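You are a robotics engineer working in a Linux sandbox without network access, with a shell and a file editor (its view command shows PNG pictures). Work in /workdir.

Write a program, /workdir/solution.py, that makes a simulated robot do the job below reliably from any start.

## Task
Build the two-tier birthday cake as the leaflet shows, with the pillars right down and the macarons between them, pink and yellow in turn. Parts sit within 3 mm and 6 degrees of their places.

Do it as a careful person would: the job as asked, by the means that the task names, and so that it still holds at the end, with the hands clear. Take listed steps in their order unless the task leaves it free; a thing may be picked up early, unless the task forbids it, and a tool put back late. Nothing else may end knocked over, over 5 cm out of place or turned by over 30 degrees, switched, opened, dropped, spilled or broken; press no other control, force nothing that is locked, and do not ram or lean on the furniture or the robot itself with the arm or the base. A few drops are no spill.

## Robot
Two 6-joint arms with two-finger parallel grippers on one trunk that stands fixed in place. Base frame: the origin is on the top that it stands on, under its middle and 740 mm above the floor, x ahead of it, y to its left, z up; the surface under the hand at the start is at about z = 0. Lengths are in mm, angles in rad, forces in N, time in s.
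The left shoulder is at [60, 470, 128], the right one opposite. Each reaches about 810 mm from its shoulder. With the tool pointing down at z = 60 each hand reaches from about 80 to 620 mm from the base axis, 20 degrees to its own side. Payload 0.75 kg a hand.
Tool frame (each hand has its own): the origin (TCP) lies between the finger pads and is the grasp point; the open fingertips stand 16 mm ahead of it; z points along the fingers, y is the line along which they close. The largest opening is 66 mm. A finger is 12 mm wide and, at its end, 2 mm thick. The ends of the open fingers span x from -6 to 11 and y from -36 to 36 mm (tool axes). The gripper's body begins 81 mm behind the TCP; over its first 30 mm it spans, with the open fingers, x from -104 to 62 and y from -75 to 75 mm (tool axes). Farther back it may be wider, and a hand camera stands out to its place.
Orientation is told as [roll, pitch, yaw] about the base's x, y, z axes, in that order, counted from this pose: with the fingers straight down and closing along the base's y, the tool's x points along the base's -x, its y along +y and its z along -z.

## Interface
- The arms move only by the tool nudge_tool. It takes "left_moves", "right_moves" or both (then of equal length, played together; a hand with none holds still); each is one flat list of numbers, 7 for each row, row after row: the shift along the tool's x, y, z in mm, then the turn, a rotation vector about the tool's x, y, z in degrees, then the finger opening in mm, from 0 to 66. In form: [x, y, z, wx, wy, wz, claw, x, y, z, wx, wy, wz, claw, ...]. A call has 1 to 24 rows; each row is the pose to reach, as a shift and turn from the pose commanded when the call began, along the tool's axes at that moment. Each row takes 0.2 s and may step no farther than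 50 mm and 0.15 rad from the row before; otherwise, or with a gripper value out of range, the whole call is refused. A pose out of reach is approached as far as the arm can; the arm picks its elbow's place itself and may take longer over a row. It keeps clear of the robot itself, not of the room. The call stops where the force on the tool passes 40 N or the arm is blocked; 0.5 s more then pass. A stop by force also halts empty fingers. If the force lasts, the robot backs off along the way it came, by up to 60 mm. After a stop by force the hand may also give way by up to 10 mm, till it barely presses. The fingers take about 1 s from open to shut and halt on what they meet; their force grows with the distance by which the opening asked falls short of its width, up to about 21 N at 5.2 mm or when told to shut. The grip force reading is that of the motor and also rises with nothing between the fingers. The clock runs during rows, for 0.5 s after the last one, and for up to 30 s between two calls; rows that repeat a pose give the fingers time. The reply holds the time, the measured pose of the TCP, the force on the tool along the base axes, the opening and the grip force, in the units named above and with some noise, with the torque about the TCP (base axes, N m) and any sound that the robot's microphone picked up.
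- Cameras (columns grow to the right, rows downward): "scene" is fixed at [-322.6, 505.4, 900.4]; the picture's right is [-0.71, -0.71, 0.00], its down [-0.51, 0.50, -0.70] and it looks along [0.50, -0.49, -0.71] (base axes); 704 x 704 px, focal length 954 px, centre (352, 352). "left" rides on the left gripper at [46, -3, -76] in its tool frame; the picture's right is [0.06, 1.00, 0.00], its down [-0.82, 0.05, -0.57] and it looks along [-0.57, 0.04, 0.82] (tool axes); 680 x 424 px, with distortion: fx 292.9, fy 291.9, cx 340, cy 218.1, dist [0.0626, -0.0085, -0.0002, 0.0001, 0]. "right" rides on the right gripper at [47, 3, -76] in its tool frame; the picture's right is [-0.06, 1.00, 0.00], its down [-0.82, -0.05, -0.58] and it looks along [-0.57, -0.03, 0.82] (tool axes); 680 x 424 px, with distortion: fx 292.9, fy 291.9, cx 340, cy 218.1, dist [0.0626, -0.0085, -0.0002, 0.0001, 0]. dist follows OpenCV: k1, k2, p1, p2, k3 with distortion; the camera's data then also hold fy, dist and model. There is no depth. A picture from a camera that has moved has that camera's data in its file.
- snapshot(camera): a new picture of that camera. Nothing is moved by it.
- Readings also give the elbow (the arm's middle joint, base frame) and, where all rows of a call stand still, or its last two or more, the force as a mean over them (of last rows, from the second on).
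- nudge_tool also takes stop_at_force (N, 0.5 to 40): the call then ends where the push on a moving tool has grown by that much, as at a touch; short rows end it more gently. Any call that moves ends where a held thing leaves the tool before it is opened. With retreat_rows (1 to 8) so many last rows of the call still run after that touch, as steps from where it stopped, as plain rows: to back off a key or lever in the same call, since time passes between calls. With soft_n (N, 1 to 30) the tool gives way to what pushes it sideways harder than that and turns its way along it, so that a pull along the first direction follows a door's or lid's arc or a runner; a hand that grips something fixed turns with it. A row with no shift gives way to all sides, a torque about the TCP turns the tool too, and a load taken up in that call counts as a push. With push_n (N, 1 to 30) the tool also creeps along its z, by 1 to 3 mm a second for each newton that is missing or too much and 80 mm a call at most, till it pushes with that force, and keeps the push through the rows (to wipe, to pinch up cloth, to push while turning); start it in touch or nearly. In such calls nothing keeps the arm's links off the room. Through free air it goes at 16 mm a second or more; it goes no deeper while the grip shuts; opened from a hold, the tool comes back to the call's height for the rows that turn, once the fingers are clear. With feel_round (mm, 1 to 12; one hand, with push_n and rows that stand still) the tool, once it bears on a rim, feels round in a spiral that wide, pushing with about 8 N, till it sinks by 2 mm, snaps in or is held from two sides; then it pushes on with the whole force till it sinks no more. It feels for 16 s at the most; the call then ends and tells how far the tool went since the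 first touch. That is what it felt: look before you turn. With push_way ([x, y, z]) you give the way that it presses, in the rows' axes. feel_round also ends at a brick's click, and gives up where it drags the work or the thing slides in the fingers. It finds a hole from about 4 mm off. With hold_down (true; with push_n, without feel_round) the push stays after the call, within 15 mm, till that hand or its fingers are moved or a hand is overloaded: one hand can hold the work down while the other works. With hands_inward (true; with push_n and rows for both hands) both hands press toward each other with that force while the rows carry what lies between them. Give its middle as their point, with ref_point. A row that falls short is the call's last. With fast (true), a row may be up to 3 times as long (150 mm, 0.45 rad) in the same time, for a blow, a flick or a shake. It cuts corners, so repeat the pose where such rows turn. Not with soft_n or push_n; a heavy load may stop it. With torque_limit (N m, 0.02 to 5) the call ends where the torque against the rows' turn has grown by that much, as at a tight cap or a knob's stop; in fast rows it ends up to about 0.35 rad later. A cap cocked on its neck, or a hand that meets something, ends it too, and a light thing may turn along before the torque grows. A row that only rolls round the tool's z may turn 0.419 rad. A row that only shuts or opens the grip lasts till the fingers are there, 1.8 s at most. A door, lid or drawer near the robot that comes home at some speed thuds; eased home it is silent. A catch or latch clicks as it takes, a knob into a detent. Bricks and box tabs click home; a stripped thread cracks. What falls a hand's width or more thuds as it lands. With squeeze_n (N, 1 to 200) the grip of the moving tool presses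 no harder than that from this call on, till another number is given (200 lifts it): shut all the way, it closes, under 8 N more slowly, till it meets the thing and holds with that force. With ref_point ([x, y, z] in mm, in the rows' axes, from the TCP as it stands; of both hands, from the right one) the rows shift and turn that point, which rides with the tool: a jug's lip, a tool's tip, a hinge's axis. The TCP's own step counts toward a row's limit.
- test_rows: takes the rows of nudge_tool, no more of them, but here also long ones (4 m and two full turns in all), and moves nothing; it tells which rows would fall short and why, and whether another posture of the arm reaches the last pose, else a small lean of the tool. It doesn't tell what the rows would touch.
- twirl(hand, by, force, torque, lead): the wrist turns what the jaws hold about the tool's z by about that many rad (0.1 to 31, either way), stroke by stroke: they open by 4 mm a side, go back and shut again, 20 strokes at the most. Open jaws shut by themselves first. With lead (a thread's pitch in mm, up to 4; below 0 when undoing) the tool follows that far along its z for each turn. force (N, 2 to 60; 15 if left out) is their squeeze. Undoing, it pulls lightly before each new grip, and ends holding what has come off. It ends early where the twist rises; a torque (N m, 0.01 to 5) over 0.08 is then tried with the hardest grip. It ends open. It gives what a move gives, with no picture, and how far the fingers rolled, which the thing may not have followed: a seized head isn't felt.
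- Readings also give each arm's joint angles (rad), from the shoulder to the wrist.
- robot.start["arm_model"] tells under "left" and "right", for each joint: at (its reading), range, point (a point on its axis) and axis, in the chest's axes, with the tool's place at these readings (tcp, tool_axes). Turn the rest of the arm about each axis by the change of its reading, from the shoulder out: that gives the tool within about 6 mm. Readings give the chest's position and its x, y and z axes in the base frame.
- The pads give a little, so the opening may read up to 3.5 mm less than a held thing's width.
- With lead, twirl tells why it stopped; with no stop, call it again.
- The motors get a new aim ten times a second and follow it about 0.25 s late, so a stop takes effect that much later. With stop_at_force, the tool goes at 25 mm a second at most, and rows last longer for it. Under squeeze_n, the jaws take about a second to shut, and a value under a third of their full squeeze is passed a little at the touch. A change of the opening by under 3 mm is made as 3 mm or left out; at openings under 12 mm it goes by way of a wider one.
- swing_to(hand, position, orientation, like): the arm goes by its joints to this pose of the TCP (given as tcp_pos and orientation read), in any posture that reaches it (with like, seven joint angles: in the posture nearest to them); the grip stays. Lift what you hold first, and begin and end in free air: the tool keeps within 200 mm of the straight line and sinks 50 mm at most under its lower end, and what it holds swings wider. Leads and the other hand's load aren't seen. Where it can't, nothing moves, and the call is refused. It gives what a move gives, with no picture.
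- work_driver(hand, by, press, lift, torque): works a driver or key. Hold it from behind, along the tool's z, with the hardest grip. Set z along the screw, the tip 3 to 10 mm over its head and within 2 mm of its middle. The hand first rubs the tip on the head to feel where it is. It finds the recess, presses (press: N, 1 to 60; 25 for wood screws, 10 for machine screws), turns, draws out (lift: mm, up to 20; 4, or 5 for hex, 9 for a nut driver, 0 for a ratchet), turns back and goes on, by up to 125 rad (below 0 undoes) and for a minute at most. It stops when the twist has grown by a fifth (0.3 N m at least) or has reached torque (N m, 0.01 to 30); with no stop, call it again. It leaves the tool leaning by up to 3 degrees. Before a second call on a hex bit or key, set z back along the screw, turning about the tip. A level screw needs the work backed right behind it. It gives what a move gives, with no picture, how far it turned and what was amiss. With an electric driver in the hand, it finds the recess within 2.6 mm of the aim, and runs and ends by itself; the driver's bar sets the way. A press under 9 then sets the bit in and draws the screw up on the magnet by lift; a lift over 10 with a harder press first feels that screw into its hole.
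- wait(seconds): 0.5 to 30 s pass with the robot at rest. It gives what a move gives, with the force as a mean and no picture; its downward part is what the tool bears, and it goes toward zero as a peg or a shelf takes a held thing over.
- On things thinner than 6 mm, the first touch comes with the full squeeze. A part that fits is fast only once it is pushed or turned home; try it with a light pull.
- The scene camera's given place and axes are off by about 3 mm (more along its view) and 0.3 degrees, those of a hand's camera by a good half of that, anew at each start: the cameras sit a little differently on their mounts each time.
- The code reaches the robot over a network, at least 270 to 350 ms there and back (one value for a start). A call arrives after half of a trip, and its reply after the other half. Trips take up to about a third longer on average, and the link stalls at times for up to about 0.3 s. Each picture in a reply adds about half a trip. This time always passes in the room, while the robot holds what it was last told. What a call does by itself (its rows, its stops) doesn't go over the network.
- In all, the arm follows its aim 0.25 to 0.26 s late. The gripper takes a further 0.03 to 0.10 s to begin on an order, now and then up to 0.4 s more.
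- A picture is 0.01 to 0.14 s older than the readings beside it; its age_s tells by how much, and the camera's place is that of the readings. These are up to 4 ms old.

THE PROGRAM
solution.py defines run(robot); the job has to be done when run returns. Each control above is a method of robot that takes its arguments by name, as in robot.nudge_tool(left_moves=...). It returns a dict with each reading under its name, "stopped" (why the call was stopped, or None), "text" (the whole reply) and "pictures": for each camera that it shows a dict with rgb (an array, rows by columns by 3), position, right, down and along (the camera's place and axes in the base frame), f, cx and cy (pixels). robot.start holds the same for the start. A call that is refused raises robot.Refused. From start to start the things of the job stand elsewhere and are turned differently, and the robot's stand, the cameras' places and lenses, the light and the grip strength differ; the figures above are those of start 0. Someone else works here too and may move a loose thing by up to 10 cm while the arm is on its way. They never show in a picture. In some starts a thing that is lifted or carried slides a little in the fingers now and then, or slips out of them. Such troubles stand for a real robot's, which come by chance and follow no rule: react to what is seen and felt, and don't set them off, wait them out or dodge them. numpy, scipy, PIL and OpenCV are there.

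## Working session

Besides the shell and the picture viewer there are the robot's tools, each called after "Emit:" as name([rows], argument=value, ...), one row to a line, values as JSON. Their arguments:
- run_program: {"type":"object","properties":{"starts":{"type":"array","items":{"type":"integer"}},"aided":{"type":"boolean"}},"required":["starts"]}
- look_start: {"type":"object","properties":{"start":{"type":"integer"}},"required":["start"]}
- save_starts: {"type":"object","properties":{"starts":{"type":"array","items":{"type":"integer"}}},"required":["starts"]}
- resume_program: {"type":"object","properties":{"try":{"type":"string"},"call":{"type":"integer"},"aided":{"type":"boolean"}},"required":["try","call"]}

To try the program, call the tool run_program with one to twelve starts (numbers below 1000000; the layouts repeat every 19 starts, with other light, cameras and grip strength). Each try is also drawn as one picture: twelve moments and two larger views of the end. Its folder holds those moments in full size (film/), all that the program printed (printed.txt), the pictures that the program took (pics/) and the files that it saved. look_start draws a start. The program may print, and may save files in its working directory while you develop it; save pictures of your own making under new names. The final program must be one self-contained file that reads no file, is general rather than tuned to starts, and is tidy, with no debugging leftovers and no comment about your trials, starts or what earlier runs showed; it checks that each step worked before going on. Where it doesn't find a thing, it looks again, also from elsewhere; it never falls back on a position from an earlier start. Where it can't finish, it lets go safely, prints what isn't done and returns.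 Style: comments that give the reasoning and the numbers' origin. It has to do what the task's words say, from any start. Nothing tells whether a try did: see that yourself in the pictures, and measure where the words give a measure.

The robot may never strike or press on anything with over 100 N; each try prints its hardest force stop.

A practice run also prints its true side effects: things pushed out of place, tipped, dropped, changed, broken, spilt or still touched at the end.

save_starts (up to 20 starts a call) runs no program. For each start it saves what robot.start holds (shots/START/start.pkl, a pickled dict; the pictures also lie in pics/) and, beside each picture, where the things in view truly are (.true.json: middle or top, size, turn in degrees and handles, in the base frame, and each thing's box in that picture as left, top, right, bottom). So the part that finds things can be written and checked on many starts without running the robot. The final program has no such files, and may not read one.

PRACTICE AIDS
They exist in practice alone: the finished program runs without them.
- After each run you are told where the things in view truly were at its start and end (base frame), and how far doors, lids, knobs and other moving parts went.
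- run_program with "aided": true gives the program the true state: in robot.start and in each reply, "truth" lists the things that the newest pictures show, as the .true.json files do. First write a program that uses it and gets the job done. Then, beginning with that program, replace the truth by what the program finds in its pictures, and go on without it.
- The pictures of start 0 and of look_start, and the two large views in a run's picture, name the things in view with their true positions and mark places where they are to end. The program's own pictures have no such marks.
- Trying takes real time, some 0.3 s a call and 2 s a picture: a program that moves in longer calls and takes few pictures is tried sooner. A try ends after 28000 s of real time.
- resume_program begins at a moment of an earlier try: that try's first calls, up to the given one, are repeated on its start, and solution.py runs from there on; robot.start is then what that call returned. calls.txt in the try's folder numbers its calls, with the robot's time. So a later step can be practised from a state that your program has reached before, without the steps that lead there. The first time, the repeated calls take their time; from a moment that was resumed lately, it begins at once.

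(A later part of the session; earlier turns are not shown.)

Emit:
run_program(starts=[95,96,97,98,99,100,101,102,103,104,105,106], aided=true)

```text
start 95: the program ran to its end; ended at 1110 s after 497 calls; force stops 0; side effects: tc upper broken; picture: runs/049_start95/film.png
truly, at the start (base frame, mm): large blue cake middle [265.0, -46.0, 35.0], turned -90.0 degrees; white cake pillar middle [96.0, 230.0, 59.0], turned -125.0 degrees; white cake pillar middle [70.0, 193.0, 59.0], turned -125.0 degrees; white cake pillar middle [44.0, 156.0, 59.0], turned -125.0 degrees; pink macaron middle [67.0, -107.0, 11.0], turned -16.0 degrees; yellow macaron middle [204.0, -205.0, 11.0], turned -86.0 degrees; pink macaron middle [261.0, -478.0, 11.0], turned -76.0 degrees; yellow macaron middle [214.0, -386.0, 11.0], turned 76.0 degrees; small white cake middle [299.0, -274.0, 69.0], turned -106.0 degrees; red candle middle [327.0, 275.0, 45.0], turned -64.0 degrees; red candle middle [345.0, 239.0, 45.0], turned -64.0 degrees; red candle middle [380.0, 167.0, 45.0], turned -64.0 degrees; red candle middle [398.0, 131.0, 45.0], turned -64.0 degrees; gold star topper middle [211.0, 407.0, 6.0], turned 178.0 degrees; steel riser ring middle [299.0, -274.0, 25.0], turned -106.0 degrees; cake leaflet middle [552.0, -142.0, 133.0], turned -93.0 degrees
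truly, at the end (base frame, mm): large blue cake middle [265.0, -46.0, 35.0], turned -90.0 degrees; white cake pillar middle [305.0, -85.0, 67.0], turned -49.0 degrees; white cake pillar middle [226.0, -85.0, 67.0], turned -57.0 degrees; white cake pillar middle [225.0, -6.0, 67.0], turned -35.0 degrees; pink macaron middle [266.0, -118.0, 81.0], turned -105.0 degrees; yellow macaron middle [337.0, -47.0, 81.0], turned 94.0 degrees; pink macaron middle [266.0, 26.0, 81.0], turned -77.0 degrees; yellow macaron middle [194.0, -46.0, 81.0], turned -179.0 degrees; small white cake middle [278.0, -40.0, 147.0], turned -103.0 degrees; red candle middle [327.0, 275.0, 45.0], turned -64.0 degrees; red candle middle [345.0, 239.0, 45.0], turned -64.0 degrees; red candle middle [380.0, 167.0, 45.0], turned -64.0 degrees; red candle middle [398.0, 131.0, 45.0], turned -64.0 degrees; gold star topper middle [110.0, -215.0, 6.0], turned -148.0 degrees; steel riser ring middle [298.0, -272.0, 25.0], turned -106.0 degrees; candle block middle [363.0, 203.0, 13.0], turned -64.0 degrees
Setback: the star has slipped out
Setback: the top tier is not where it was
Setback: the star cannot be set down as it is held
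Setback: the top tier is not where it was
Not done: top tier, star, candle, candle, candle, candle

start 96: the program ran to its end; ended at 1378 s after 711 calls; force stops 0; side effects: tc base broken; tc upper broken; picture: runs/049_start96/film.png
truly, at the start (base frame, mm): large blue cake middle [299.0, 59.0, 35.0], turned -92.0 degrees; white cake pillar middle [221.0, 380.0, 59.0], turned -100.0 degrees; white cake pillar middle [213.0, 336.0, 59.0], turned -100.0 degrees; white cake pillar middle [205.0, 291.0, 59.0], turned -100.0 degrees; white cake pillar middle [197.0, 247.0, 59.0], turned -100.0 degrees; pink macaron middle [351.0, -106.0, 11.0], turned -82.0 degrees; yellow macaron middle [178.0, -178.0, 11.0], turned -75.0 degrees; pink macaron middle [144.0, -273.0, 11.0], turned -129.0 degrees; yellow macaron middle [207.0, -266.0, 11.0], turned -84.0 degrees; small white cake middle [356.0, -193.0, 69.0], turned -102.0 degrees; red candle middle [337.0, 411.0, 45.0], turned -69.0 degrees; red candle middle [352.0, 373.0, 45.0], turned -69.0 degrees; red candle middle [380.0, 298.0, 45.0], turned -69.0 degrees; red candle middle [394.0, 261.0, 45.0], turned -69.0 degrees; gold star topper middle [440.0, 256.0, 6.0], turned -166.0 degrees; candle block middle [366.0, 336.0, 13.0], turned -69.0 degrees
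truly, at the end (base frame, mm): large blue cake middle [299.0, 59.0, 35.0], turned -92.0 degrees; white cake pillar middle [337.0, 18.0, 66.0], turned -81.0 degrees; white cake pillar middle [257.0, 21.0, 66.0], turned -59.0 degrees; pink macaron middle [297.0, -12.0, 75.0], turned 39.0 degrees; yellow macaron middle [227.0, 62.0, 75.0], turned 168.0 degrees; small white cake middle [298.0, 59.0, 142.0], turned -92.0 degrees; red candle middle [338.0, 410.0, 45.0], turned -69.0 degrees; red candle middle [352.0, 373.0, 45.0], turned -69.0 degrees; red candle middle [380.0, 298.0, 45.0], turned -69.0 degrees; red candle middle [117.0, 165.0, 41.0], turned -32.0 degrees; gold star topper middle [303.0, 48.0, 195.0], turned 87.0 degrees; pillar block middle [207.0, 313.0, 18.0], turned -100.0 degrees; candle block middle [366.0, 335.0, 13.0], turned -69.0 degrees; steel riser ring middle [358.0, -195.0, 25.0], turned -103.0 degrees
Setback: the pink macaron is not where it was
Setback: the fingers did not get the star
Setback: the star is not where it was
Setback: the candle does not go into its place
Not done: star, candle, candle, candle, candle

start 97: the program ran to its end; ended at 1032 s after 545 calls; force stops 0; side effects: none; picture: runs/049_start97/film.png
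truly, at the start (base frame, mm): large blue cake middle [292.0, -92.0, 35.0], turned 86.0 degrees; white cake pillar middle [302.0, 218.0, 59.0], turned -84.0 degrees; white cake pillar middle [307.0, 174.0, 59.0], turned -84.0 degrees; white cake pillar middle [312.0, 129.0, 59.0], turned -84.0 degrees; white cake pillar middle [317.0, 84.0, 59.0], turned -84.0 degrees; pink macaron middle [260.0, -258.0, 11.0], turned -117.0 degrees; yellow macaron middle [357.0, -297.0, 11.0], turned -61.0 degrees; pink macaron middle [197.0, -382.0, 11.0], turned -125.0 degrees; yellow macaron middle [281.0, -448.0, 11.0], turned -112.0 degrees; small white cake middle [380.0, -386.0, 69.0], turned -110.0 degrees; red candle middle [398.0, 249.0, 45.0], turned -86.0 degrees; red candle middle [401.0, 209.0, 45.0], turned -86.0 degrees; red candle middle [406.0, 129.0, 45.0], turned -86.0 degrees; red candle middle [409.0, 89.0, 45.0], turned -86.0 degrees; gold star topper middle [491.0, -70.0, 6.0], turned 39.0 degrees; steel riser ring middle [380.0, -386.0, 25.0], turned -110.0 degrees
truly, at the end (base frame, mm): large blue cake middle [292.0, -92.0, 35.0], turned 86.0 degrees; white cake pillar middle [250.0, -128.0, 67.0], turned -78.0 degrees; white cake pillar middle [334.0, -55.0, 67.0], turned -48.0 degrees; white cake pillar middle [256.0, -49.0, 67.0], turned -123.0 degrees; pink macaron middle [299.0, -20.0, 81.0], turned -167.0 degrees; yellow macaron middle [221.0, -87.0, 81.0], turned 9.0 degrees; pink macaron middle [287.0, -163.0, 81.0], turned 81.0 degrees; yellow macaron middle [365.0, -98.0, 81.0], turned 141.0 degrees; small white cake middle [293.0, -92.0, 141.0], turned -94.0 degrees; red candle middle [323.0, -94.0, 186.0], turned -79.0 degrees; red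 candle middle [294.0, -62.0, 187.0], turned -34.0 degrees; red candle middle [263.0, -90.0, 187.0], turned -33.0 degrees; red candle middle [290.0, -122.0, 186.0], turned -109.0 degrees; gold star topper middle [293.0, -92.0, 204.0], turned 87.0 degrees; steel riser ring middle [381.0, -389.0, 25.0], turned -109.0 degrees; pillar block middle [309.0, 152.0, 18.0], turned -84.0 degrees
The cake is built.

start 98: the program ran to its end; ended at 960 s after 500 calls; force stops 0; side effects: none; picture: runs/049_start98/film.png
truly, at the start (base frame, mm): large blue cake middle [328.0, 19.0, 35.0], turned -87.0 degrees; white cake pillar middle [191.0, 356.0, 59.0], turned -99.0 degrees; white cake pillar middle [184.0, 312.0, 59.0], turned -99.0 degrees; white cake pillar middle [176.0, 267.0, 59.0], turned -99.0 degrees; white cake pillar middle [169.0, 223.0, 59.0], turned -99.0 degrees; pink macaron middle [94.0, -97.0, 11.0], turned -152.0 degrees; yellow macaron middle [136.0, -255.0, 11.0], turned -123.0 degrees; pink macaron middle [268.0, -364.0, 11.0], turned -86.0 degrees; small white cake middle [315.0, -212.0, 69.0], turned -92.0 degrees; red candle middle [290.0, 344.0, 45.0], turned -90.0 degrees; red candle middle [291.0, 304.0, 45.0], turned -90.0 degrees; red candle middle [291.0, 224.0, 45.0], turned -90.0 degrees; red candle middle [291.0, 184.0, 45.0], turned -90.0 degrees; gold star topper middle [433.0, 282.0, 6.0], turned -87.0 degrees; steel riser ring middle [315.0, -212.0, 25.0], turned -92.0 degrees; cake leaflet middle [594.0, -55.0, 133.0], turned -89.0 degrees
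truly, at the end (base frame, mm): large blue cake middle [328.0, 19.0, 35.0], turned -87.0 degrees; white cake pillar middle [290.0, -23.0, 67.0], turned -57.0 degrees; white cake pillar middle [286.0, 57.0, 67.0], turned -27.0 degrees; yellow macaron middle [256.0, 17.0, 81.0], turned -100.0 degrees; yellow macaron middle [400.0, 22.0, 81.0], turned -67.0 degrees; small white cake middle [328.0, 19.0, 141.0], turned -87.0 degrees; red candle middle [359.0, 20.0, 186.0], turned -57.0 degrees; red candle middle [326.0, 48.0, 186.0], turned -21.0 degrees; red candle middle [299.0, 17.0, 186.0], turned 137.0 degrees; red candle middle [330.0, -11.0, 186.0], turned -12.0 degrees; gold star topper middle [329.0, 18.0, 204.0], turned 94.0 degrees; pillar block middle [179.0, 290.0, 18.0], turned -99.0 degrees; candle block middle [290.0, 263.0, 13.0], turned -90.0 degrees; steel riser ring middle [316.0, -214.0, 25.0], turned -92.0 degrees
The cake is built.

start 99: the program ran to its end; ended at 980 s after 535 calls; force stops 0; side effects: none; picture: runs/049_start99/film.png
truly, at the start (base frame, mm): large blue cake middle [368.0, 6.0, 35.0], turned -96.0 degrees; white cake pillar middle [318.0, 321.0, 59.0], turned -85.0 degrees; white cake pillar middle [322.0, 276.0, 59.0], turned -85.0 degrees; white cake pillar middle [325.0, 232.0, 59.0], turned -85.0 degrees; white cake pillar middle [329.0, 187.0, 59.0], turned -85.0 degrees; pink macaron middle [137.0, -96.0, 11.0], turned -107.0 degrees; yellow macaron middle [203.0, -185.0, 11.0], turned -84.0 degrees; pink macaron middle [381.0, -388.0, 11.0], turned 115.0 degrees; yellow macaron middle [270.0, -257.0, 11.0], turned -82.0 degrees; small white cake middle [370.0, -272.0, 69.0], turned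 -71.0 degrees; red candle middle [422.0, 332.0, 45.0], turned -82.0 degrees; red candle middle [428.0, 293.0, 45.0], turned -82.0 degrees; red candle middle [439.0, 213.0, 45.0], turned -82.0 degrees; red candle middle [445.0, 174.0, 45.0], turned -82.0 degrees; gold star topper middle [304.0, 435.0, 6.0], turned -116.0 degrees; pillar block middle [324.0, 254.0, 18.0], turned -85.0 degrees
truly, at the end (base frame, mm): large blue cake middle [368.0, 6.0, 35.0], turned -96.0 degrees; white cake pillar middle [403.0, -37.0, 67.0], turned -64.0 degrees; white cake pillar middle [411.0, 41.0, 67.0], turned -62.0 degrees; white cake pillar middle [332.0, 50.0, 67.0], turned -156.0 degrees; pink macaron middle [375.0, 78.0, 81.0], turned -130.0 degrees; yellow macaron middle [440.0, -1.0, 81.0], turned -135.0 degrees; yellow macaron middle [296.0, 13.0, 81.0], turned -73.0 degrees; small white cake middle [367.0, 6.0, 141.0], turned -96.0 degrees; red candle middle [397.0, 2.0, 186.0], turned -80.0 degrees; red candle middle [364.0, -25.0, 186.0], turned -21.0 degrees; red candle middle [371.0, 36.0, 186.0], turned -34.0 degrees; red candle middle [338.0, 9.0, 186.0], turned -127.0 degrees; gold star topper middle [367.0, 6.0, 204.0], turned 84.0 degrees; steel riser ring middle [370.0, -272.0, 25.0], turned -71.0 degrees; pillar block middle [323.0, 254.0, 18.0], turned -85.0 degrees; candle block middle [433.0, 252.0, 13.0], turned -81.0 degrees
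The cake is built.

start 100: the program ran to its end; ended at 1352 s after 681 calls; force stops 0; side effects: tc base broken; tc upper broken; picture: runs/049_start100/film.png
truly, at the start (base frame, mm): large blue cake middle [223.0, 12.0, 35.0], turned -90.0 degrees; white cake pillar middle [133.0, 321.0, 59.0], turned -60.0 degrees; white cake pillar middle [156.0, 282.0, 59.0], turned -60.0 degrees; white cake pillar middle [179.0, 243.0, 59.0], turned -60.0 degrees; white cake pillar middle [202.0, 204.0, 59.0], turned -60.0 degrees; pink macaron middle [119.0, -168.0, 11.0], turned -81.0 degrees; yellow macaron middle [236.0, -153.0, 11.0], turned 92.0 degrees; pink macaron middle [61.0, -297.0, 11.0], turned -10.0 degrees; yellow macaron middle [289.0, -360.0, 11.0], turned -66.0 degrees; small white cake middle [277.0, -246.0, 69.0], turned -93.0 degrees; red candle middle [283.0, 365.0, 45.0], turned -85.0 degrees; red candle middle [286.0, 326.0, 45.0], turned -85.0 degrees; red candle middle [293.0, 246.0, 45.0], turned -85.0 degrees; red candle middle [297.0, 206.0, 45.0], turned -85.0 degrees; gold star topper middle [393.0, 118.0, 6.0], turned -39.0 degrees; cake leaflet middle [544.0, -50.0, 133.0], turned -89.0 degrees
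truly, at the end (base frame, mm): large blue cake middle [223.0, 11.0, 34.0], turned -90.0 degrees; white cake pillar middle [184.0, -28.0, 65.0], turned 102.0 degrees; white cake pillar middle [263.0, -27.0, 65.0], turned 169.0 degrees; yellow macaron middle [151.0, 11.0, 68.0], turned 151.0 degrees; pink macaron middle [223.0, -62.0, 68.0], turned 125.0 degrees; yellow macaron middle [294.0, 9.0, 68.0], turned 114.0 degrees; small white cake middle [223.0, 10.0, 141.0], turned -90.0 degrees; red candle middle [283.0, 365.0, 45.0], turned -85.0 degrees; red candle middle [286.0, 326.0, 45.0], turned -85.0 degrees; red candle middle [293.0, 246.0, 45.0], turned -85.0 degrees; red candle middle [297.0, 206.0, 45.0], turned -85.0 degrees; gold star topper middle [448.0, 247.0, 6.0], turned -169.0 degrees; candle block middle [290.0, 286.0, 13.0], turned -85.0 degrees; steel riser ring middle [277.0, -248.0, 25.0], turned -93.0 degrees; pillar block middle [167.0, 263.0, 18.0], turned -60.0 degrees; side plate middle [540.0, 530.0, 10.0], turned -90.0 degrees
Setback: the top tier is not where it was
Setback: the star does not go into its place
Setback: the star does not go into its place
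Setback: the star could not be aimed at its place
Not done: yellow macaron, top tier, star, candle, candle, candle, candle

start 101: the program ran to its end; ended at 1020 s after 538 calls; force stops 0; side effects: none; picture: runs/049_start101/film.png
truly, at the start (base frame, mm): large blue cake middle [364.0, -35.0, 35.0], turned -86.0 degrees; white cake pillar middle [331.0, 317.0, 59.0], turned -101.0 degrees; white cake pillar middle [323.0, 272.0, 59.0], turned -101.0 degrees; white cake pillar middle [314.0, 228.0, 59.0], turned -101.0 degrees; white cake pillar middle [306.0, 184.0, 59.0], turned -101.0 degrees; pink macaron middle [164.0, -135.0, 11.0], turned -165.0 degrees; yellow macaron middle [301.0, -239.0, 11.0], turned -99.0 degrees; pink macaron middle [303.0, -451.0, 11.0], turned -94.0 degrees; yellow macaron middle [172.0, -341.0, 11.0], turned -64.0 degrees; small white cake middle [384.0, -292.0, 69.0], turned -96.0 degrees; red candle middle [432.0, 297.0, 45.0], turned -82.0 degrees; red candle middle [438.0, 257.0, 45.0], turned -82.0 degrees; red candle middle [450.0, 178.0, 45.0], turned -82.0 degrees; red candle middle [455.0, 139.0, 45.0], turned -82.0 degrees; gold star topper middle [230.0, 171.0, 6.0], turned -5.0 degrees; pillar block middle [318.0, 250.0, 18.0], turned -101.0 degrees
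truly, at the end (base frame, mm): large blue cake middle [364.0, -35.0, 35.0], turned -86.0 degrees; white cake pillar middle [406.0, -72.0, 67.0], turned -86.0 degrees; white cake pillar middle [322.0, 2.0, 67.0], turned -146.0 degrees; pink macaron middle [360.0, 36.0, 81.0], turned -176.0 degrees; yellow macaron middle [294.0, -40.0, 81.0], turned -65.0 degrees; yellow macaron middle [435.0, -30.0, 81.0], turned 135.0 degrees; small white cake middle [364.0, -34.0, 141.0], turned -86.0 degrees; red candle middle [393.0, -32.0, 186.0], turned -71.0 degrees; red candle middle [362.0, -4.0, 186.0], turned -25.0 degrees; red candle middle [334.0, -36.0, 186.0], turned -116.0 degrees; red candle middle [366.0, -64.0, 186.0], turned -86.0 degrees; gold star topper middle [364.0, -34.0, 204.0], turned 95.0 degrees; steel riser ring middle [383.0, -291.0, 25.0], turned -96.0 degrees; pillar block middle [317.0, 251.0, 18.0], turned -100.0 degrees; candle block middle [444.0, 218.0, 13.0], turned -82.0 degrees
The cake is built.

start 102: the program ran to its end; ended at 1045 s after 523 calls; force stops 0; side effects: none; picture: runs/049_start102/film.png
truly, at the start (base frame, mm): large blue cake middle [243.0, 63.0, 35.0], turned -94.0 degrees; white cake pillar middle [182.0, 365.0, 59.0], turned -74.0 degrees; white cake pillar middle [194.0, 321.0, 59.0], turned -74.0 degrees; white cake pillar middle [206.0, 278.0, 59.0], turned -74.0 degrees; white cake pillar middle [218.0, 235.0, 59.0], turned -74.0 degrees; pink macaron middle [146.0, -119.0, 11.0], turned -65.0 degrees; yellow macaron middle [210.0, -155.0, 11.0], turned -82.0 degrees; yellow macaron middle [146.0, -215.0, 11.0], turned -157.0 degrees; small white cake middle [329.0, -174.0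, 69.0], turned -70.0 degrees; red candle middle [337.0, 417.0, 45.0], turned -95.0 degrees; red candle middle [334.0, 377.0, 45.0], turned -95.0 degrees; red candle middle [327.0, 297.0, 45.0], turned -95.0 degrees; red candle middle [323.0, 257.0, 45.0], turned -95.0 degrees; gold star topper middle [429.0, 378.0, 6.0], turned -177.0 degrees; candle block middle [330.0, 337.0, 13.0], turned -95.0 degrees; pillar block middle [200.0, 300.0, 18.0], turned -74.0 degrees
truly, at the end (base frame, mm): large blue cake middle [243.0, 63.0, 35.0], turned -94.0 degrees; white cake pillar middle [200.0, 26.0, 67.0], turned 131.0 degrees; white cake pillar middle [279.0, 20.0, 67.0], turned 146.0 degrees; pink macaron middle [248.0, 134.0, 81.0], turned -84.0 degrees; yellow macaron middle [314.0, 57.0, 81.0], turned 169.0 degrees; pink macaron middle [239.0, -9.0, 81.0], turned -82.0 degrees; yellow macaron middle [172.0, 67.0, 81.0], turned 79.0 degrees; small white cake middle [243.0, 62.0, 141.0], turned -94.0 degrees; red candle middle [213.0, 63.0, 186.0], turned 86.0 degrees; red candle middle [241.0, 32.0, 186.0], turned -109.0 degrees; red candle middle [245.0, 92.0, 186.0], turned 71.0 degrees; red candle middle [273.0, 60.0, 186.0], turned -4.0 degrees; gold star topper middle [243.0, 61.0, 204.0], turned 88.0 degrees; candle block middle [330.0, 337.0, 13.0], turned -95.0 degrees; pillar block middle [198.0, 300.0, 18.0], turned -74.0 degrees; steel riser ring middle [329.0, -176.0, 25.0], turned -70.0 degrees
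The cake is built.

start 103: the program ran to its end; ended at 1093 s after 588 calls; force stops 0; side effects: none; picture: runs/049_start103/film.png
truly, at the start (base frame, mm): large blue cake middle [310.0, 0.0, 35.0], turned -90.0 degrees; white cake pillar middle [169.0, 345.0, 59.0], turned -92.0 degrees; white cake pillar middle [168.0, 300.0, 59.0], turned -92.0 degrees; white cake pillar middle [166.0, 255.0, 59.0], turned -92.0 degrees; white cake pillar middle [164.0, 210.0, 59.0], turned -92.0 degrees; pink macaron middle [122.0, -129.0, 11.0], turned -169.0 degrees; yellow macaron middle [159.0, -238.0, 11.0], turned -95.0 degrees; pink macaron middle [119.0, -348.0, 11.0], turned -79.0 degrees; yellow macaron middle [210.0, -335.0, 11.0], turned -124.0 degrees; small white cake middle [329.0, -261.0, 69.0], turned -113.0 degrees; red candle middle [393.0, 324.0, 45.0], turned -117.0 degrees; red candle middle [375.0, 288.0, 45.0], turned -117.0 degrees; red candle middle [339.0, 217.0, 45.0], turned -117.0 degrees; red candle middle [321.0, 181.0, 45.0], turned -117.0 degrees; gold star topper middle [268.0, 311.0, 6.0], turned 163.0 degrees; candle block middle [357.0, 252.0, 13.0], turned -117.0 degrees
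truly, at the end (base frame, mm): large blue cake middle [310.0, 0.0, 35.0], turned -90.0 degrees; white cake pillar middle [270.0, -40.0, 67.0], turned -59.0 degrees; pink macaron middle [309.0, 71.0, 81.0], turned -169.0 degrees; yellow macaron middle [238.0, 0.0, 81.0], turned -79.0 degrees; pink macaron middle [308.0, -72.0, 81.0], turned 129.0 degrees; small white cake middle [310.0, -1.0, 141.0], turned -90.0 degrees; red candle middle [340.0, -1.0, 186.0], turned -105.0 degrees; red candle middle [310.0, -31.0, 186.0], turned 149.0 degrees; red candle middle [281.0, 0.0, 186.0], turned -150.0 degrees; red candle middle [310.0, 30.0, 186.0], turned 136.0 degrees; gold star topper middle [311.0, -1.0, 204.0], turned 88.0 degrees; steel riser ring middle [330.0, -262.0, 25.0], turned -113.0 degrees; pillar block middle [165.0, 278.0, 18.0], turned -92.0 degrees; candle block middle [356.0, 253.0, 13.0], turned -117.0 degrees
The cake is built.

start 104: the program ran to its end; ended at 1050 s after 576 calls; force stops 0; side effects: none; picture: runs/049_start104/film.png
truly, at the start (base frame, mm): large blue cake middle [350.0, 57.0, 35.0], turned -88.0 degrees; white cake pillar middle [203.0, 370.0, 59.0], turned -80.0 degrees; white cake pillar middle [211.0, 326.0, 59.0], turned -80.0 degrees; white cake pillar middle [219.0, 282.0, 59.0], turned -80.0 degrees; white cake pillar middle [227.0, 238.0, 59.0], turned -80.0 degrees; pink macaron middle [169.0, -30.0, 11.0], turned 86.0 degrees; yellow macaron middle [221.0, -125.0, 11.0], turned -88.0 degrees; pink macaron middle [208.0, -304.0, 11.0], turned -112.0 degrees; yellow macaron middle [346.0, -294.0, 11.0], turned -81.0 degrees; small white cake middle [387.0, -197.0, 69.0], turned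 -127.0 degrees; red candle middle [358.0, 431.0, 45.0], turned -92.0 degrees; red candle middle [357.0, 391.0, 45.0], turned -92.0 degrees; red candle middle [355.0, 311.0, 45.0], turned -92.0 degrees; red candle middle [353.0, 271.0, 45.0], turned -92.0 degrees; gold star topper middle [475.0, 270.0, 6.0], turned 174.0 degrees; candle block middle [356.0, 351.0, 13.0], turned -92.0 degrees
truly, at the end (base frame, mm): large blue cake middle [350.0, 57.0, 35.0], turned -88.0 degrees; white cake pillar middle [309.0, 95.0, 67.0], turned 16.0 degrees; white cake pillar middle [312.0, 16.0, 67.0], turned 77.0 degrees; white cake pillar middle [391.0, 19.0, 67.0], turned 61.0 degrees; yellow macaron middle [421.0, 60.0, 81.0], turned -55.0 degrees; pink macaron middle [353.0, -14.0, 81.0], turned -154.0 degrees; yellow macaron middle [279.0, 53.0, 81.0], turned -154.0 degrees; small white cake middle [350.0, 58.0, 141.0], turned -87.0 degrees; red candle middle [380.0, 60.0, 186.0], turned -72.0 degrees; red candle middle [320.0, 56.0, 186.0], turned 47.0 degrees; red candle middle [351.0, 27.0, 186.0], turned 63.0 degrees; red candle middle [348.0, 87.0, 186.0], turned -12.0 degrees; gold star topper middle [350.0, 57.0, 204.0], turned 94.0 degrees; pillar block middle [215.0, 302.0, 18.0], turned -80.0 degrees; candle block middle [355.0, 351.0, 13.0], turned -92.0 degrees; steel riser ring middle [385.0, -196.0, 25.0], turned -127.0 degrees
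The cake is built.

start 105: the program ran to its end; ended at 989 s after 518 calls; force stops 0; side effects: none; picture: runs/049_start105/film.png
truly, at the start (base frame, mm): large blue cake middle [319.0, -41.0, 35.0], turned -180.0 degrees; white cake pillar middle [201.0, 270.0, 59.0], turned -70.0 degrees; white cake pillar middle [217.0, 228.0, 59.0], turned -70.0 degrees; white cake pillar middle [232.0, 186.0, 59.0], turned -70.0 degrees; white cake pillar middle [248.0, 144.0, 59.0], turned -70.0 degrees; pink macaron middle [149.0, -114.0, 11.0], turned -73.0 degrees; yellow macaron middle [145.0, -225.0, 11.0], turned -83.0 degrees; pink macaron middle [199.0, -311.0, 11.0], turned 68.0 degrees; yellow macaron middle [381.0, -389.0, 11.0], turned -56.0 degrees; small white cake middle [373.0, -278.0, 69.0], turned -98.0 degrees; red candle middle [429.0, 298.0, 45.0], turned -119.0 degrees; red candle middle [410.0, 263.0, 45.0], turned -119.0 degrees; red candle middle [371.0, 193.0, 45.0], turned -119.0 degrees; red candle middle [351.0, 158.0, 45.0], turned -119.0 degrees; gold star topper middle [312.0, 287.0, 6.0], turned -124.0 degrees; candle block middle [390.0, 228.0, 13.0], turned -119.0 degrees
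truly, at the end (base frame, mm): large blue cake middle [319.0, -41.0, 35.0], turned -180.0 degrees; white cake pillar middle [279.0, -80.0, 67.0], turned -45.0 degrees; yellow macaron middle [248.0, -40.0, 81.0], turned -69.0 degrees; pink macaron middle [319.0, -113.0, 81.0], turned 23.0 degrees; yellow macaron middle [393.0, -40.0, 81.0], turned -56.0 degrees; small white cake middle [319.0, -41.0, 141.0], turned -90.0 degrees; red candle middle [349.0, -41.0, 186.0], turned -105.0 degrees; red candle middle [289.0, -41.0, 186.0], turned 30.0 degrees; red candle middle [319.0, -11.0, 186.0], turned -45.0 degrees; red candle middle [319.0, -71.0, 186.0], turned -60.0 degrees; gold star topper middle [319.0, -41.0, 204.0], turned 90.0 degrees; steel riser ring middle [372.0, -278.0, 25.0], turned -98.0 degrees; pillar block middle [223.0, 208.0, 18.0], turned -70.0 degrees; candle block middle [390.0, 228.0, 13.0], turned -119.0 degrees
The cake is built.

start 106: the program ran to its end; ended at 1109 s after 587 calls; force stops 0; side effects: none; picture: runs/049_start106/film.png
truly, at the start (base frame, mm): large blue cake middle [323.0, 7.0, 35.0], turned -95.0 degrees; white cake pillar middle [266.0, 342.0, 59.0], turned -101.0 degrees; white cake pillar middle [258.0, 297.0, 59.0], turned -101.0 degrees; white cake pillar middle [249.0, 253.0, 59.0], turned -101.0 degrees; white cake pillar middle [240.0, 209.0, 59.0], turned -101.0 degrees; pink macaron middle [152.0, -164.0, 11.0], turned -155.0 degrees; yellow macaron middle [222.0, -241.0, 11.0], turned -104.0 degrees; pink macaron middle [331.0, -394.0, 11.0], turned 143.0 degrees; yellow macaron middle [234.0, -171.0, 11.0], turned -111.0 degrees; small white cake middle [349.0, -235.0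, 69.0], turned -66.0 degrees; red candle middle [391.0, 348.0, 45.0], turned -71.0 degrees; red candle middle [404.0, 310.0, 45.0], turned -71.0 degrees; red candle middle [430.0, 234.0, 45.0], turned -71.0 degrees; red candle middle [443.0, 196.0, 45.0], turned -71.0 degrees; gold star topper middle [140.0, 244.0, 6.0], turned 14.0 degrees; steel riser ring middle [349.0, -235.0, 25.0], turned -66.0 degrees
truly, at the end (base frame, mm): large blue cake middle [323.0, 7.0, 35.0], turned -95.0 degrees; white cake pillar middle [280.0, -29.0, 67.0], turned -95.0 degrees; pink macaron middle [319.0, -65.0, 81.0], turned 121.0 degrees; yellow macaron middle [251.0, 13.0, 81.0], turned -85.0 degrees; small white cake middle [323.0, 7.0, 141.0], turned -95.0 degrees; red candle middle [326.0, 36.0, 186.0], turned -31.0 degrees; red candle middle [321.0, -24.0, 186.0], turned -84.0 degrees; red candle middle [353.0, 3.0, 186.0], turned -55.0 degrees; red candle middle [294.0, 9.0, 186.0], turned -35.0 degrees; gold star topper middle [324.0, 6.0, 203.0], turned 85.0 degrees; pillar block middle [253.0, 274.0, 18.0], turned -101.0 degrees; steel riser ring middle [350.0, -237.0, 25.0], turned -66.0 degrees; candle block middle [417.0, 272.0, 13.0], turned -72.0 degrees
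Setback: the star is not where it was
The cake is built.
```

```bash
cd /workdir; for s in 95 96 100; do echo "######## $s"; grep -v "MOVED" runs/049_start$s/dbg.txt | sed -n '/PICK tier/,/STEP 9/p' | grep -v "fit0\|fit1\| gauge\| close\| check\| hyp" | cut -c1-200; done
```

```text
######## 95
PICK tier right 3.4020869461587777 -1.1426505860645053 -0.9999999999999998 call 307 619.5
   strength 18.5 5.094777400118357
   around [ 0.1  -1.05  1.41] TRUE [299.0, -274.0, 69.0] tilt 0 yaw -106.0 est-true [-0.5 -0.6  4. ]
   held droop 0.0 gap 6.0 gf 12.4
      slip [-1.78 -0.84  1.4 ] [ 0.62 -5.52  1.77] gap 6.0
   seen droop 5.0 squash 0.360 TRUE [292.0, -270.0, 117.0] tilt 8 yaw -103.0 est-true [ 1.2 -3.3  1.1]
   held droop 0.0 gap 6.0 gf 12.7
   held droop 0.0 gap 6.0 gf 13.0
   held droop 0.0 gap 6.0 gf 12.8
   held droop 0.0 gap 6.0 gf 12.9
   held droop 0.0 gap 6.0 gf 12.7
      slip [-1.5  -0.4   0.14] [ 0.08 -0.15 -0.04] gap 6.0
   miss [ 2.55 20.46  0.41] agree 0.66 0.57 TRUE [262.0, -45.0, 163.0] tilt 3 yaw -89.0 est-true [ 0.5 -1.1  2.5]
      slip [ 0.08  0.07 -0.04] [-0.01 -0.06 -0.04] gap 6.0
   miss [0.19 9.73 0.51] agree 0.66 0.56 TRUE [264.0, -46.0, 152.0] tilt 3 yaw -89.0 est-true [ 1.2 -1.2  2.7]
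   lowered 3.0 [-0.78  1.32  0.16] [0.7, -1.3, -1.2] TRUE [264.0, -45.0, 145.0] tilt 3 yaw -89.0 est-true [ 0.5 -0.5  3. ]
   lowered 1.0 [-0.52 -0.5  -1.07] [-0.5, 1.3, -1.6] TRUE [264.0, -47.0, 142.0] tilt 3 yaw -89.0 est-true [ 0.7 -0.3  3. ]
      slip [-0.18 -0.77 -0.1 ] [-0.11  0.28  0.01] gap 6.0
   miss [ 0.47 -1.54  0.33] agree 0.69 0.55 TRUE [264.0, -47.0, 142.0] tilt 3 yaw -89.0 est-true [ 1.  -0.9  1.5]
   seated top tier [  0.46  -0.84 119.47] [-0.56 -0.11 -0.12] squash 0.152 agree 0.75 0.56 TRUE [265.0, -46.0, 141.0] tilt 1 yaw -90.0 est-true [-0.4 -1.6  1.5]
=== STEP 9 call 347 t 697.8 real 1108 cpu 106
######## 96
PICK tier right 5.49110521377304 93.43709311720428 1.0 call 340 686.0
   strength 23.3 4.539762335198379
   around [0.04 0.2  0.19] TRUE [356.0, -193.0, 69.0] tilt 0 yaw -102.0 est-true [5.1 6.9 4. ]
   held droop 5.7 gap 12.3 gf 5.8
      slip [ 1.58 -4.43 -0.39] [-4.56 -1.72 -0.31] gap 12.3
   seen droop 11.2 squash 0.265 TRUE [357.0, -197.0, 99.0] tilt 8 yaw -103.0 est-true [5.4 5.8 0.1]
   held droop 5.7 gap 12.3 gf 5.5
   held droop 5.7 gap 12.3 gf 6.2
   held droop 5.7 gap 12.3 gf 6.0
   held droop 5.7 gap 12.3 gf 5.3
   held droop 5.7 gap 12.3 gf 5.1
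   held droop 5.7 gap 12.3 gf 5.8
   held droop 5.7 gap 12.3 gf 6.2
      slip [0.88 0.7  0.43] [-1.12  0.21 -6.29] gap 12.3
   miss [ 9.55 19.57  6.67] agree 0.62 0.62 TRUE [308.0, 62.0, 164.0] tilt 2 yaw -98.0 est-true [1.  6.2 0.6]
      slip [ 0.59  0.06 -0.25] [ 0.16  0.04 -0.83] gap 12.3
   miss [ 1.9  10.12  1.13] agree 0.60 0.62 TRUE [300.0, 60.0, 153.0] tilt 3 yaw -93.0 est-true [1.2 6.  2.1]
      slip [-0.72 -0.73  0.42] [ 0.06  0.71 -0.46] gap 12.3
   miss [ 0.84 11.2   0.69] agree 0.57 0.65 TRUE [298.0, 60.0, 154.0] tilt 3 yaw -92.0 est-true [0.6 5.4 2.2]
      slip [-0.01 -0.16  0.04] [-0.48 -0.1  -0.21] gap 12.3
   miss [ 0.79 11.36  0.49] agree 0.57 0.67 TRUE [299.0, 59.0, 155.0] tilt 3 yaw -92.0 est-true [0.5 5.6 1.4]
   lowered 3.0 [0.9  0.48 0.87] [-1.3, -1.9, -1.0] TRUE [300.0, 61.0, 147.0] tilt 3 yaw -92.0 est-true [0.5 5.  1.8]
   lowered 1.0 [0.11 0.58 0.31] [-1.6, -1.4, -2.7] TRUE [299.0, 61.0, 145.0] tilt 3 yaw -91.0 est-true [0.3 4.9 1.5]
      slip [ 0.91 -0.32  0.16] [ 0.43 -0.05 -0.13] gap 12.3
   miss [1.24 1.13 0.51] agree 0.57 0.54 TRUE [299.0, 61.0, 145.0] tilt 4 yaw -92.0 est-true [1.1 4.9 1.1]
   seated top tier [  0.78  -0.62 119.44] [-0.02 -0.06 -0.79] squash 0.125 agree 0.68 0.48 TRUE [299.0, 59.0, 143.0] tilt 3 yaw -92.0 est-true [ 1.1  5.1 -0.6]
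=== STEP 9 call 387 t 776.3 real 1166 cpu 118
######## 100
PICK tier right 5.550279781499743 86.17137581833713 1.0 call 321 633.7
   strength 24.2 4.454545454545455
   around [-0.89 -0.73  0.49] TRUE [277.0, -246.0, 69.0] tilt 0 yaw -93.0 est-true [-2.8 -0.7  4. ]
   held droop 0.0 gap 7.6 gf 6.2
      slip [ 3.02 -7.93  1.3 ] [8.3  0.14 0.05] gap 7.6
   seen droop 8.2 squash 0.208 TRUE [278.0, -254.0, 122.0] tilt 14 yaw -94.0 est-true [-0.9 -4.8 -2.7]
   held droop 0.0 gap 7.6 gf 6.3
   held droop 0.0 gap 7.6 gf 6.4
   held droop 0.0 gap 7.6 gf 6.8
   held droop 0.0 gap 7.6 gf 6.3
   held droop 0.0 gap 7.6 gf 6.4
   held droop 0.0 gap 7.6 gf 6.8
   held droop 0.0 gap 7.6 gf 6.2
      slip [-1.44 -0.85 -2.11] [ 0.08 -0.28 -1.18] gap 7.6
   miss [ 0.14 17.13  0.92] agree 0.56 0.82 TRUE [221.0, 14.0, 165.0] tilt 5 yaw -90.0 est-true [-0.3 -3.7 -2.9]
      slip [ 0.32  0.34 -1.5 ] [ 0.35 -0.3   0.18] gap 7.6
   miss [ 0.48 11.38  0.57] agree 0.50 0.77 TRUE [221.0, 14.0, 160.0] tilt 5 yaw -90.0 est-true [-0.6 -3.5 -3.6]
   lowered 3.0 [-0.66 -0.22  0.17] [1.4, 0.6, -2.4] TRUE [221.0, 14.0, 151.0] tilt 5 yaw -90.0 est-true [-0.8 -3.6 -2.9]
   lowered 1.0 [-0.58 -0.35 -0.63] [0.2, 0.4, -0.2] TRUE [221.0, 14.0, 149.0] tilt 5 yaw -90.0 est-true [-0.9 -3.7 -3.8]
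      slip [ 0.31  0.1  -0.13] [ 0.32 -0.01  0.19] gap 7.6
   miss [ 0.42 -0.55  0.46] agree 0.52 0.71 TRUE [221.0, 14.0, 148.0] tilt 5 yaw -90.0 est-true [-0.6 -3.6 -3.6]
   seated top tier [ -0.6   -1.18 120.92] [ 0.48 -1.22  0.42] squash 0.040 agree 0.47 0.70 TRUE [222.0, 11.0, 144.0] tilt 4 yaw -89.0 est-true [-1.5 -1.9 -0.1]
=== STEP 9 call 364 t 721.5 real 1094 cpu 108
```

```bash
cd /workdir; for s in 95 96 100; do echo "######## $s"; n=$(grep -n "squeeze_n" runs/049_start$s/calls.txt | tail -1); grep -n "squeeze" runs/049_start$s/calls.txt | tail -4 | cut -c1-200; done; sed -n 1,3p runs/049_start95/calls.txt | cut -c1-300; for s in $(seq 95 106); do echo -n "$s: "; grep -h "strength\|seen droop\|seated top tier" runs/049_start$s/dbg.txt | cut -c1-150 | tr '\n' '|'; grep -m1 "held droop" runs/049_start$s/dbg.txt; done
```

```text
######## 95
######## 96
######## 100
1 0.9 s swing_to
2 2.1 s swing_to
3 5.2 s nudge_tool
95:    strength 18.5 5.094777400118357|   seen droop 5.0 squash 0.360 TRUE [292.0, -270.0, 117.0] tilt 8 yaw -103.0 est-true [ 1.2 -3.3  1.1]|   seated top tier [  0.46  -0.84 119.47] [-0.56 -0.11 -0.12] squash 0.152 agree 0.75 0.56 TRUE [265.0, -46.0, 141.0] tilt 1 yaw -90.0 est-true [-0.4 |   held droop 0.0 gap 6.0 gf 12.4
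96:    strength 23.3 4.539762335198379|   seen droop 11.2 squash 0.265 TRUE [357.0, -197.0, 99.0] tilt 8 yaw -103.0 est-true [5.4 5.8 0.1]|   seated top tier [  0.78  -0.62 119.44] [-0.02 -0.06 -0.79] squash 0.125 agree 0.68 0.48 TRUE [299.0, 59.0, 143.0] tilt 3 yaw -92.0 est-true [ 1.1  |   held droop 5.7 gap 12.3 gf 5.8
97:    strength 22.3 4.640434493341709|   seen droop 6.5 squash 0.169 TRUE [381.0, -388.0, 102.0] tilt 6 yaw -110.0 est-true [3.3 1.1 4.8]|   seated top tier [  1.8    0.03 121.07] [-0.21 -0.06  0.29] squash -0.009 agree 0.88 0.51 TRUE [293.0, -92.0, 141.0] tilt 0 yaw -94.0 est-true [3.  |   held droop 6.3 gap 12.5 gf 6.7
98:    strength 26.0 4.297584294604444|   seen droop 6.4 squash 0.195 TRUE [316.0, -214.0, 100.0] tilt 6 yaw -91.0 est-true [2.6 1.6 3.7]|   seated top tier [ -0.04   0.03 120.32] [-0.04 -0.14  0.08] squash -0.006 agree 0.82 0.50 TRUE [329.0, 19.0, 141.0] tilt 0 yaw -87.0 est-true [1.  0|   held droop 6.3 gap 12.5 gf 6.7
99:    strength 22.9 4.579239272456778|   seen droop 6.7 squash 0.171 TRUE [371.0, -273.0, 102.0] tilt 7 yaw -71.0 est-true [-1.   0.7  5.1]|   seated top tier [  0.2   -0.19 121.96] [0.25 0.16 0.26] squash -0.006 agree 0.83 0.55 TRUE [367.0, 6.0, 141.0] tilt 0 yaw -96.0 est-true [-0.  1.  |   held droop 6.6 gap 12.6 gf 7.1
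100:    strength 24.2 4.454545454545455|   seen droop 8.2 squash 0.208 TRUE [278.0, -254.0, 122.0] tilt 14 yaw -94.0 est-true [-0.9 -4.8 -2.7]|   seated top tier [ -0.6   -1.18 120.92] [ 0.48 -1.22  0.42] squash 0.040 agree 0.47 0.70 TRUE [222.0, 11.0, 144.0] tilt 4 yaw -89.0 est-true [-1.5 -|   held droop 0.0 gap 7.6 gf 6.2
101:    strength 23.1 4.559372630952508|   seen droop 5.4 squash 0.169 TRUE [383.0, -290.0, 103.0] tilt 6 yaw -97.0 est-true [5.  0.1 4.1]|   seated top tier [ -0.45   1.16 121.8 ] [-0.1 -0.3  0.2] squash 0.000 agree 0.86 0.47 TRUE [363.0, -34.0, 141.0] tilt 0 yaw -86.0 est-true [3.3 2.2 |   held droop 5.4 gap 12.2 gf 6.6
102:    strength 22.4 4.630064794363034|   seen droop 6.8 squash 0.160 TRUE [330.0, -176.0, 102.0] tilt 7 yaw -70.0 est-true [5.  5.5 3.8]|   seated top tier [  0.67  -0.81 122.31] [ 0.07  0.08 -0.11] squash -0.008 agree 0.81 0.63 TRUE [243.0, 62.0, 141.0] tilt 0 yaw -94.0 est-true [4.  3|   held droop 7.4 gap 12.9 gf 6.3
103:    strength 26.1 4.2893434734176035|   seen droop 7.3 squash 0.158 TRUE [331.0, -262.0, 99.0] tilt 8 yaw -112.0 est-true [3.8 1.6 4.8]|   seated top tier [  0.4    0.34 121.73] [ 0.07  0.05 -0.17] squash -0.004 agree 0.85 0.54 TRUE [310.0, 0.0, 141.0] tilt 0 yaw -90.0 est-true [2.4 1.|   held droop 8.0 gap 13.1 gf 5.7
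104:    strength 21.8 4.693348797583642|   seen droop 9.2 squash 0.139 TRUE [385.0, -195.0, 99.0] tilt 8 yaw -124.0 est-true [ 3.8 -2.7  1.9]|   seated top tier [  0.03   0.95 122.41] [-0.04 -0.24  0.26] squash 0.004 agree 0.78 0.53 TRUE [350.0, 58.0, 141.0] tilt 0 yaw -87.0 est-true [ 3.  -|   held droop 7.4 gap 12.9 gf 6.6
105:    strength 24.2 4.454545454545455|   seen droop 5.5 squash 0.171 TRUE [373.0, -279.0, 101.0] tilt 5 yaw -98.0 est-true [-0.6  0.9  4. ]|   seated top tier [  0.11  -0.34 121.06] [ 0.13 -0.01  0.18] squash -0.003 agree 0.83 0.55 TRUE [319.0, -41.0, 141.0] tilt 0 yaw -90.0 est-true [-1.7|   held droop 5.2 gap 12.1 gf 7.4
106:    strength 25.3 4.356631399848993|   seen droop 7.0 squash 0.177 TRUE [351.0, -237.0, 101.0] tilt 7 yaw -69.0 est-true [ 7.7 -1.7  3.7]|   seated top tier [  0.41  -0.29 121.86] [-0.11 -0.16 -0.22] squash 0.003 agree 0.88 0.62 TRUE [323.0, 7.0, 141.0] tilt 0 yaw -95.0 est-true [10.5 -3|   held droop 5.4 gap 12.2 gf 6.7
```

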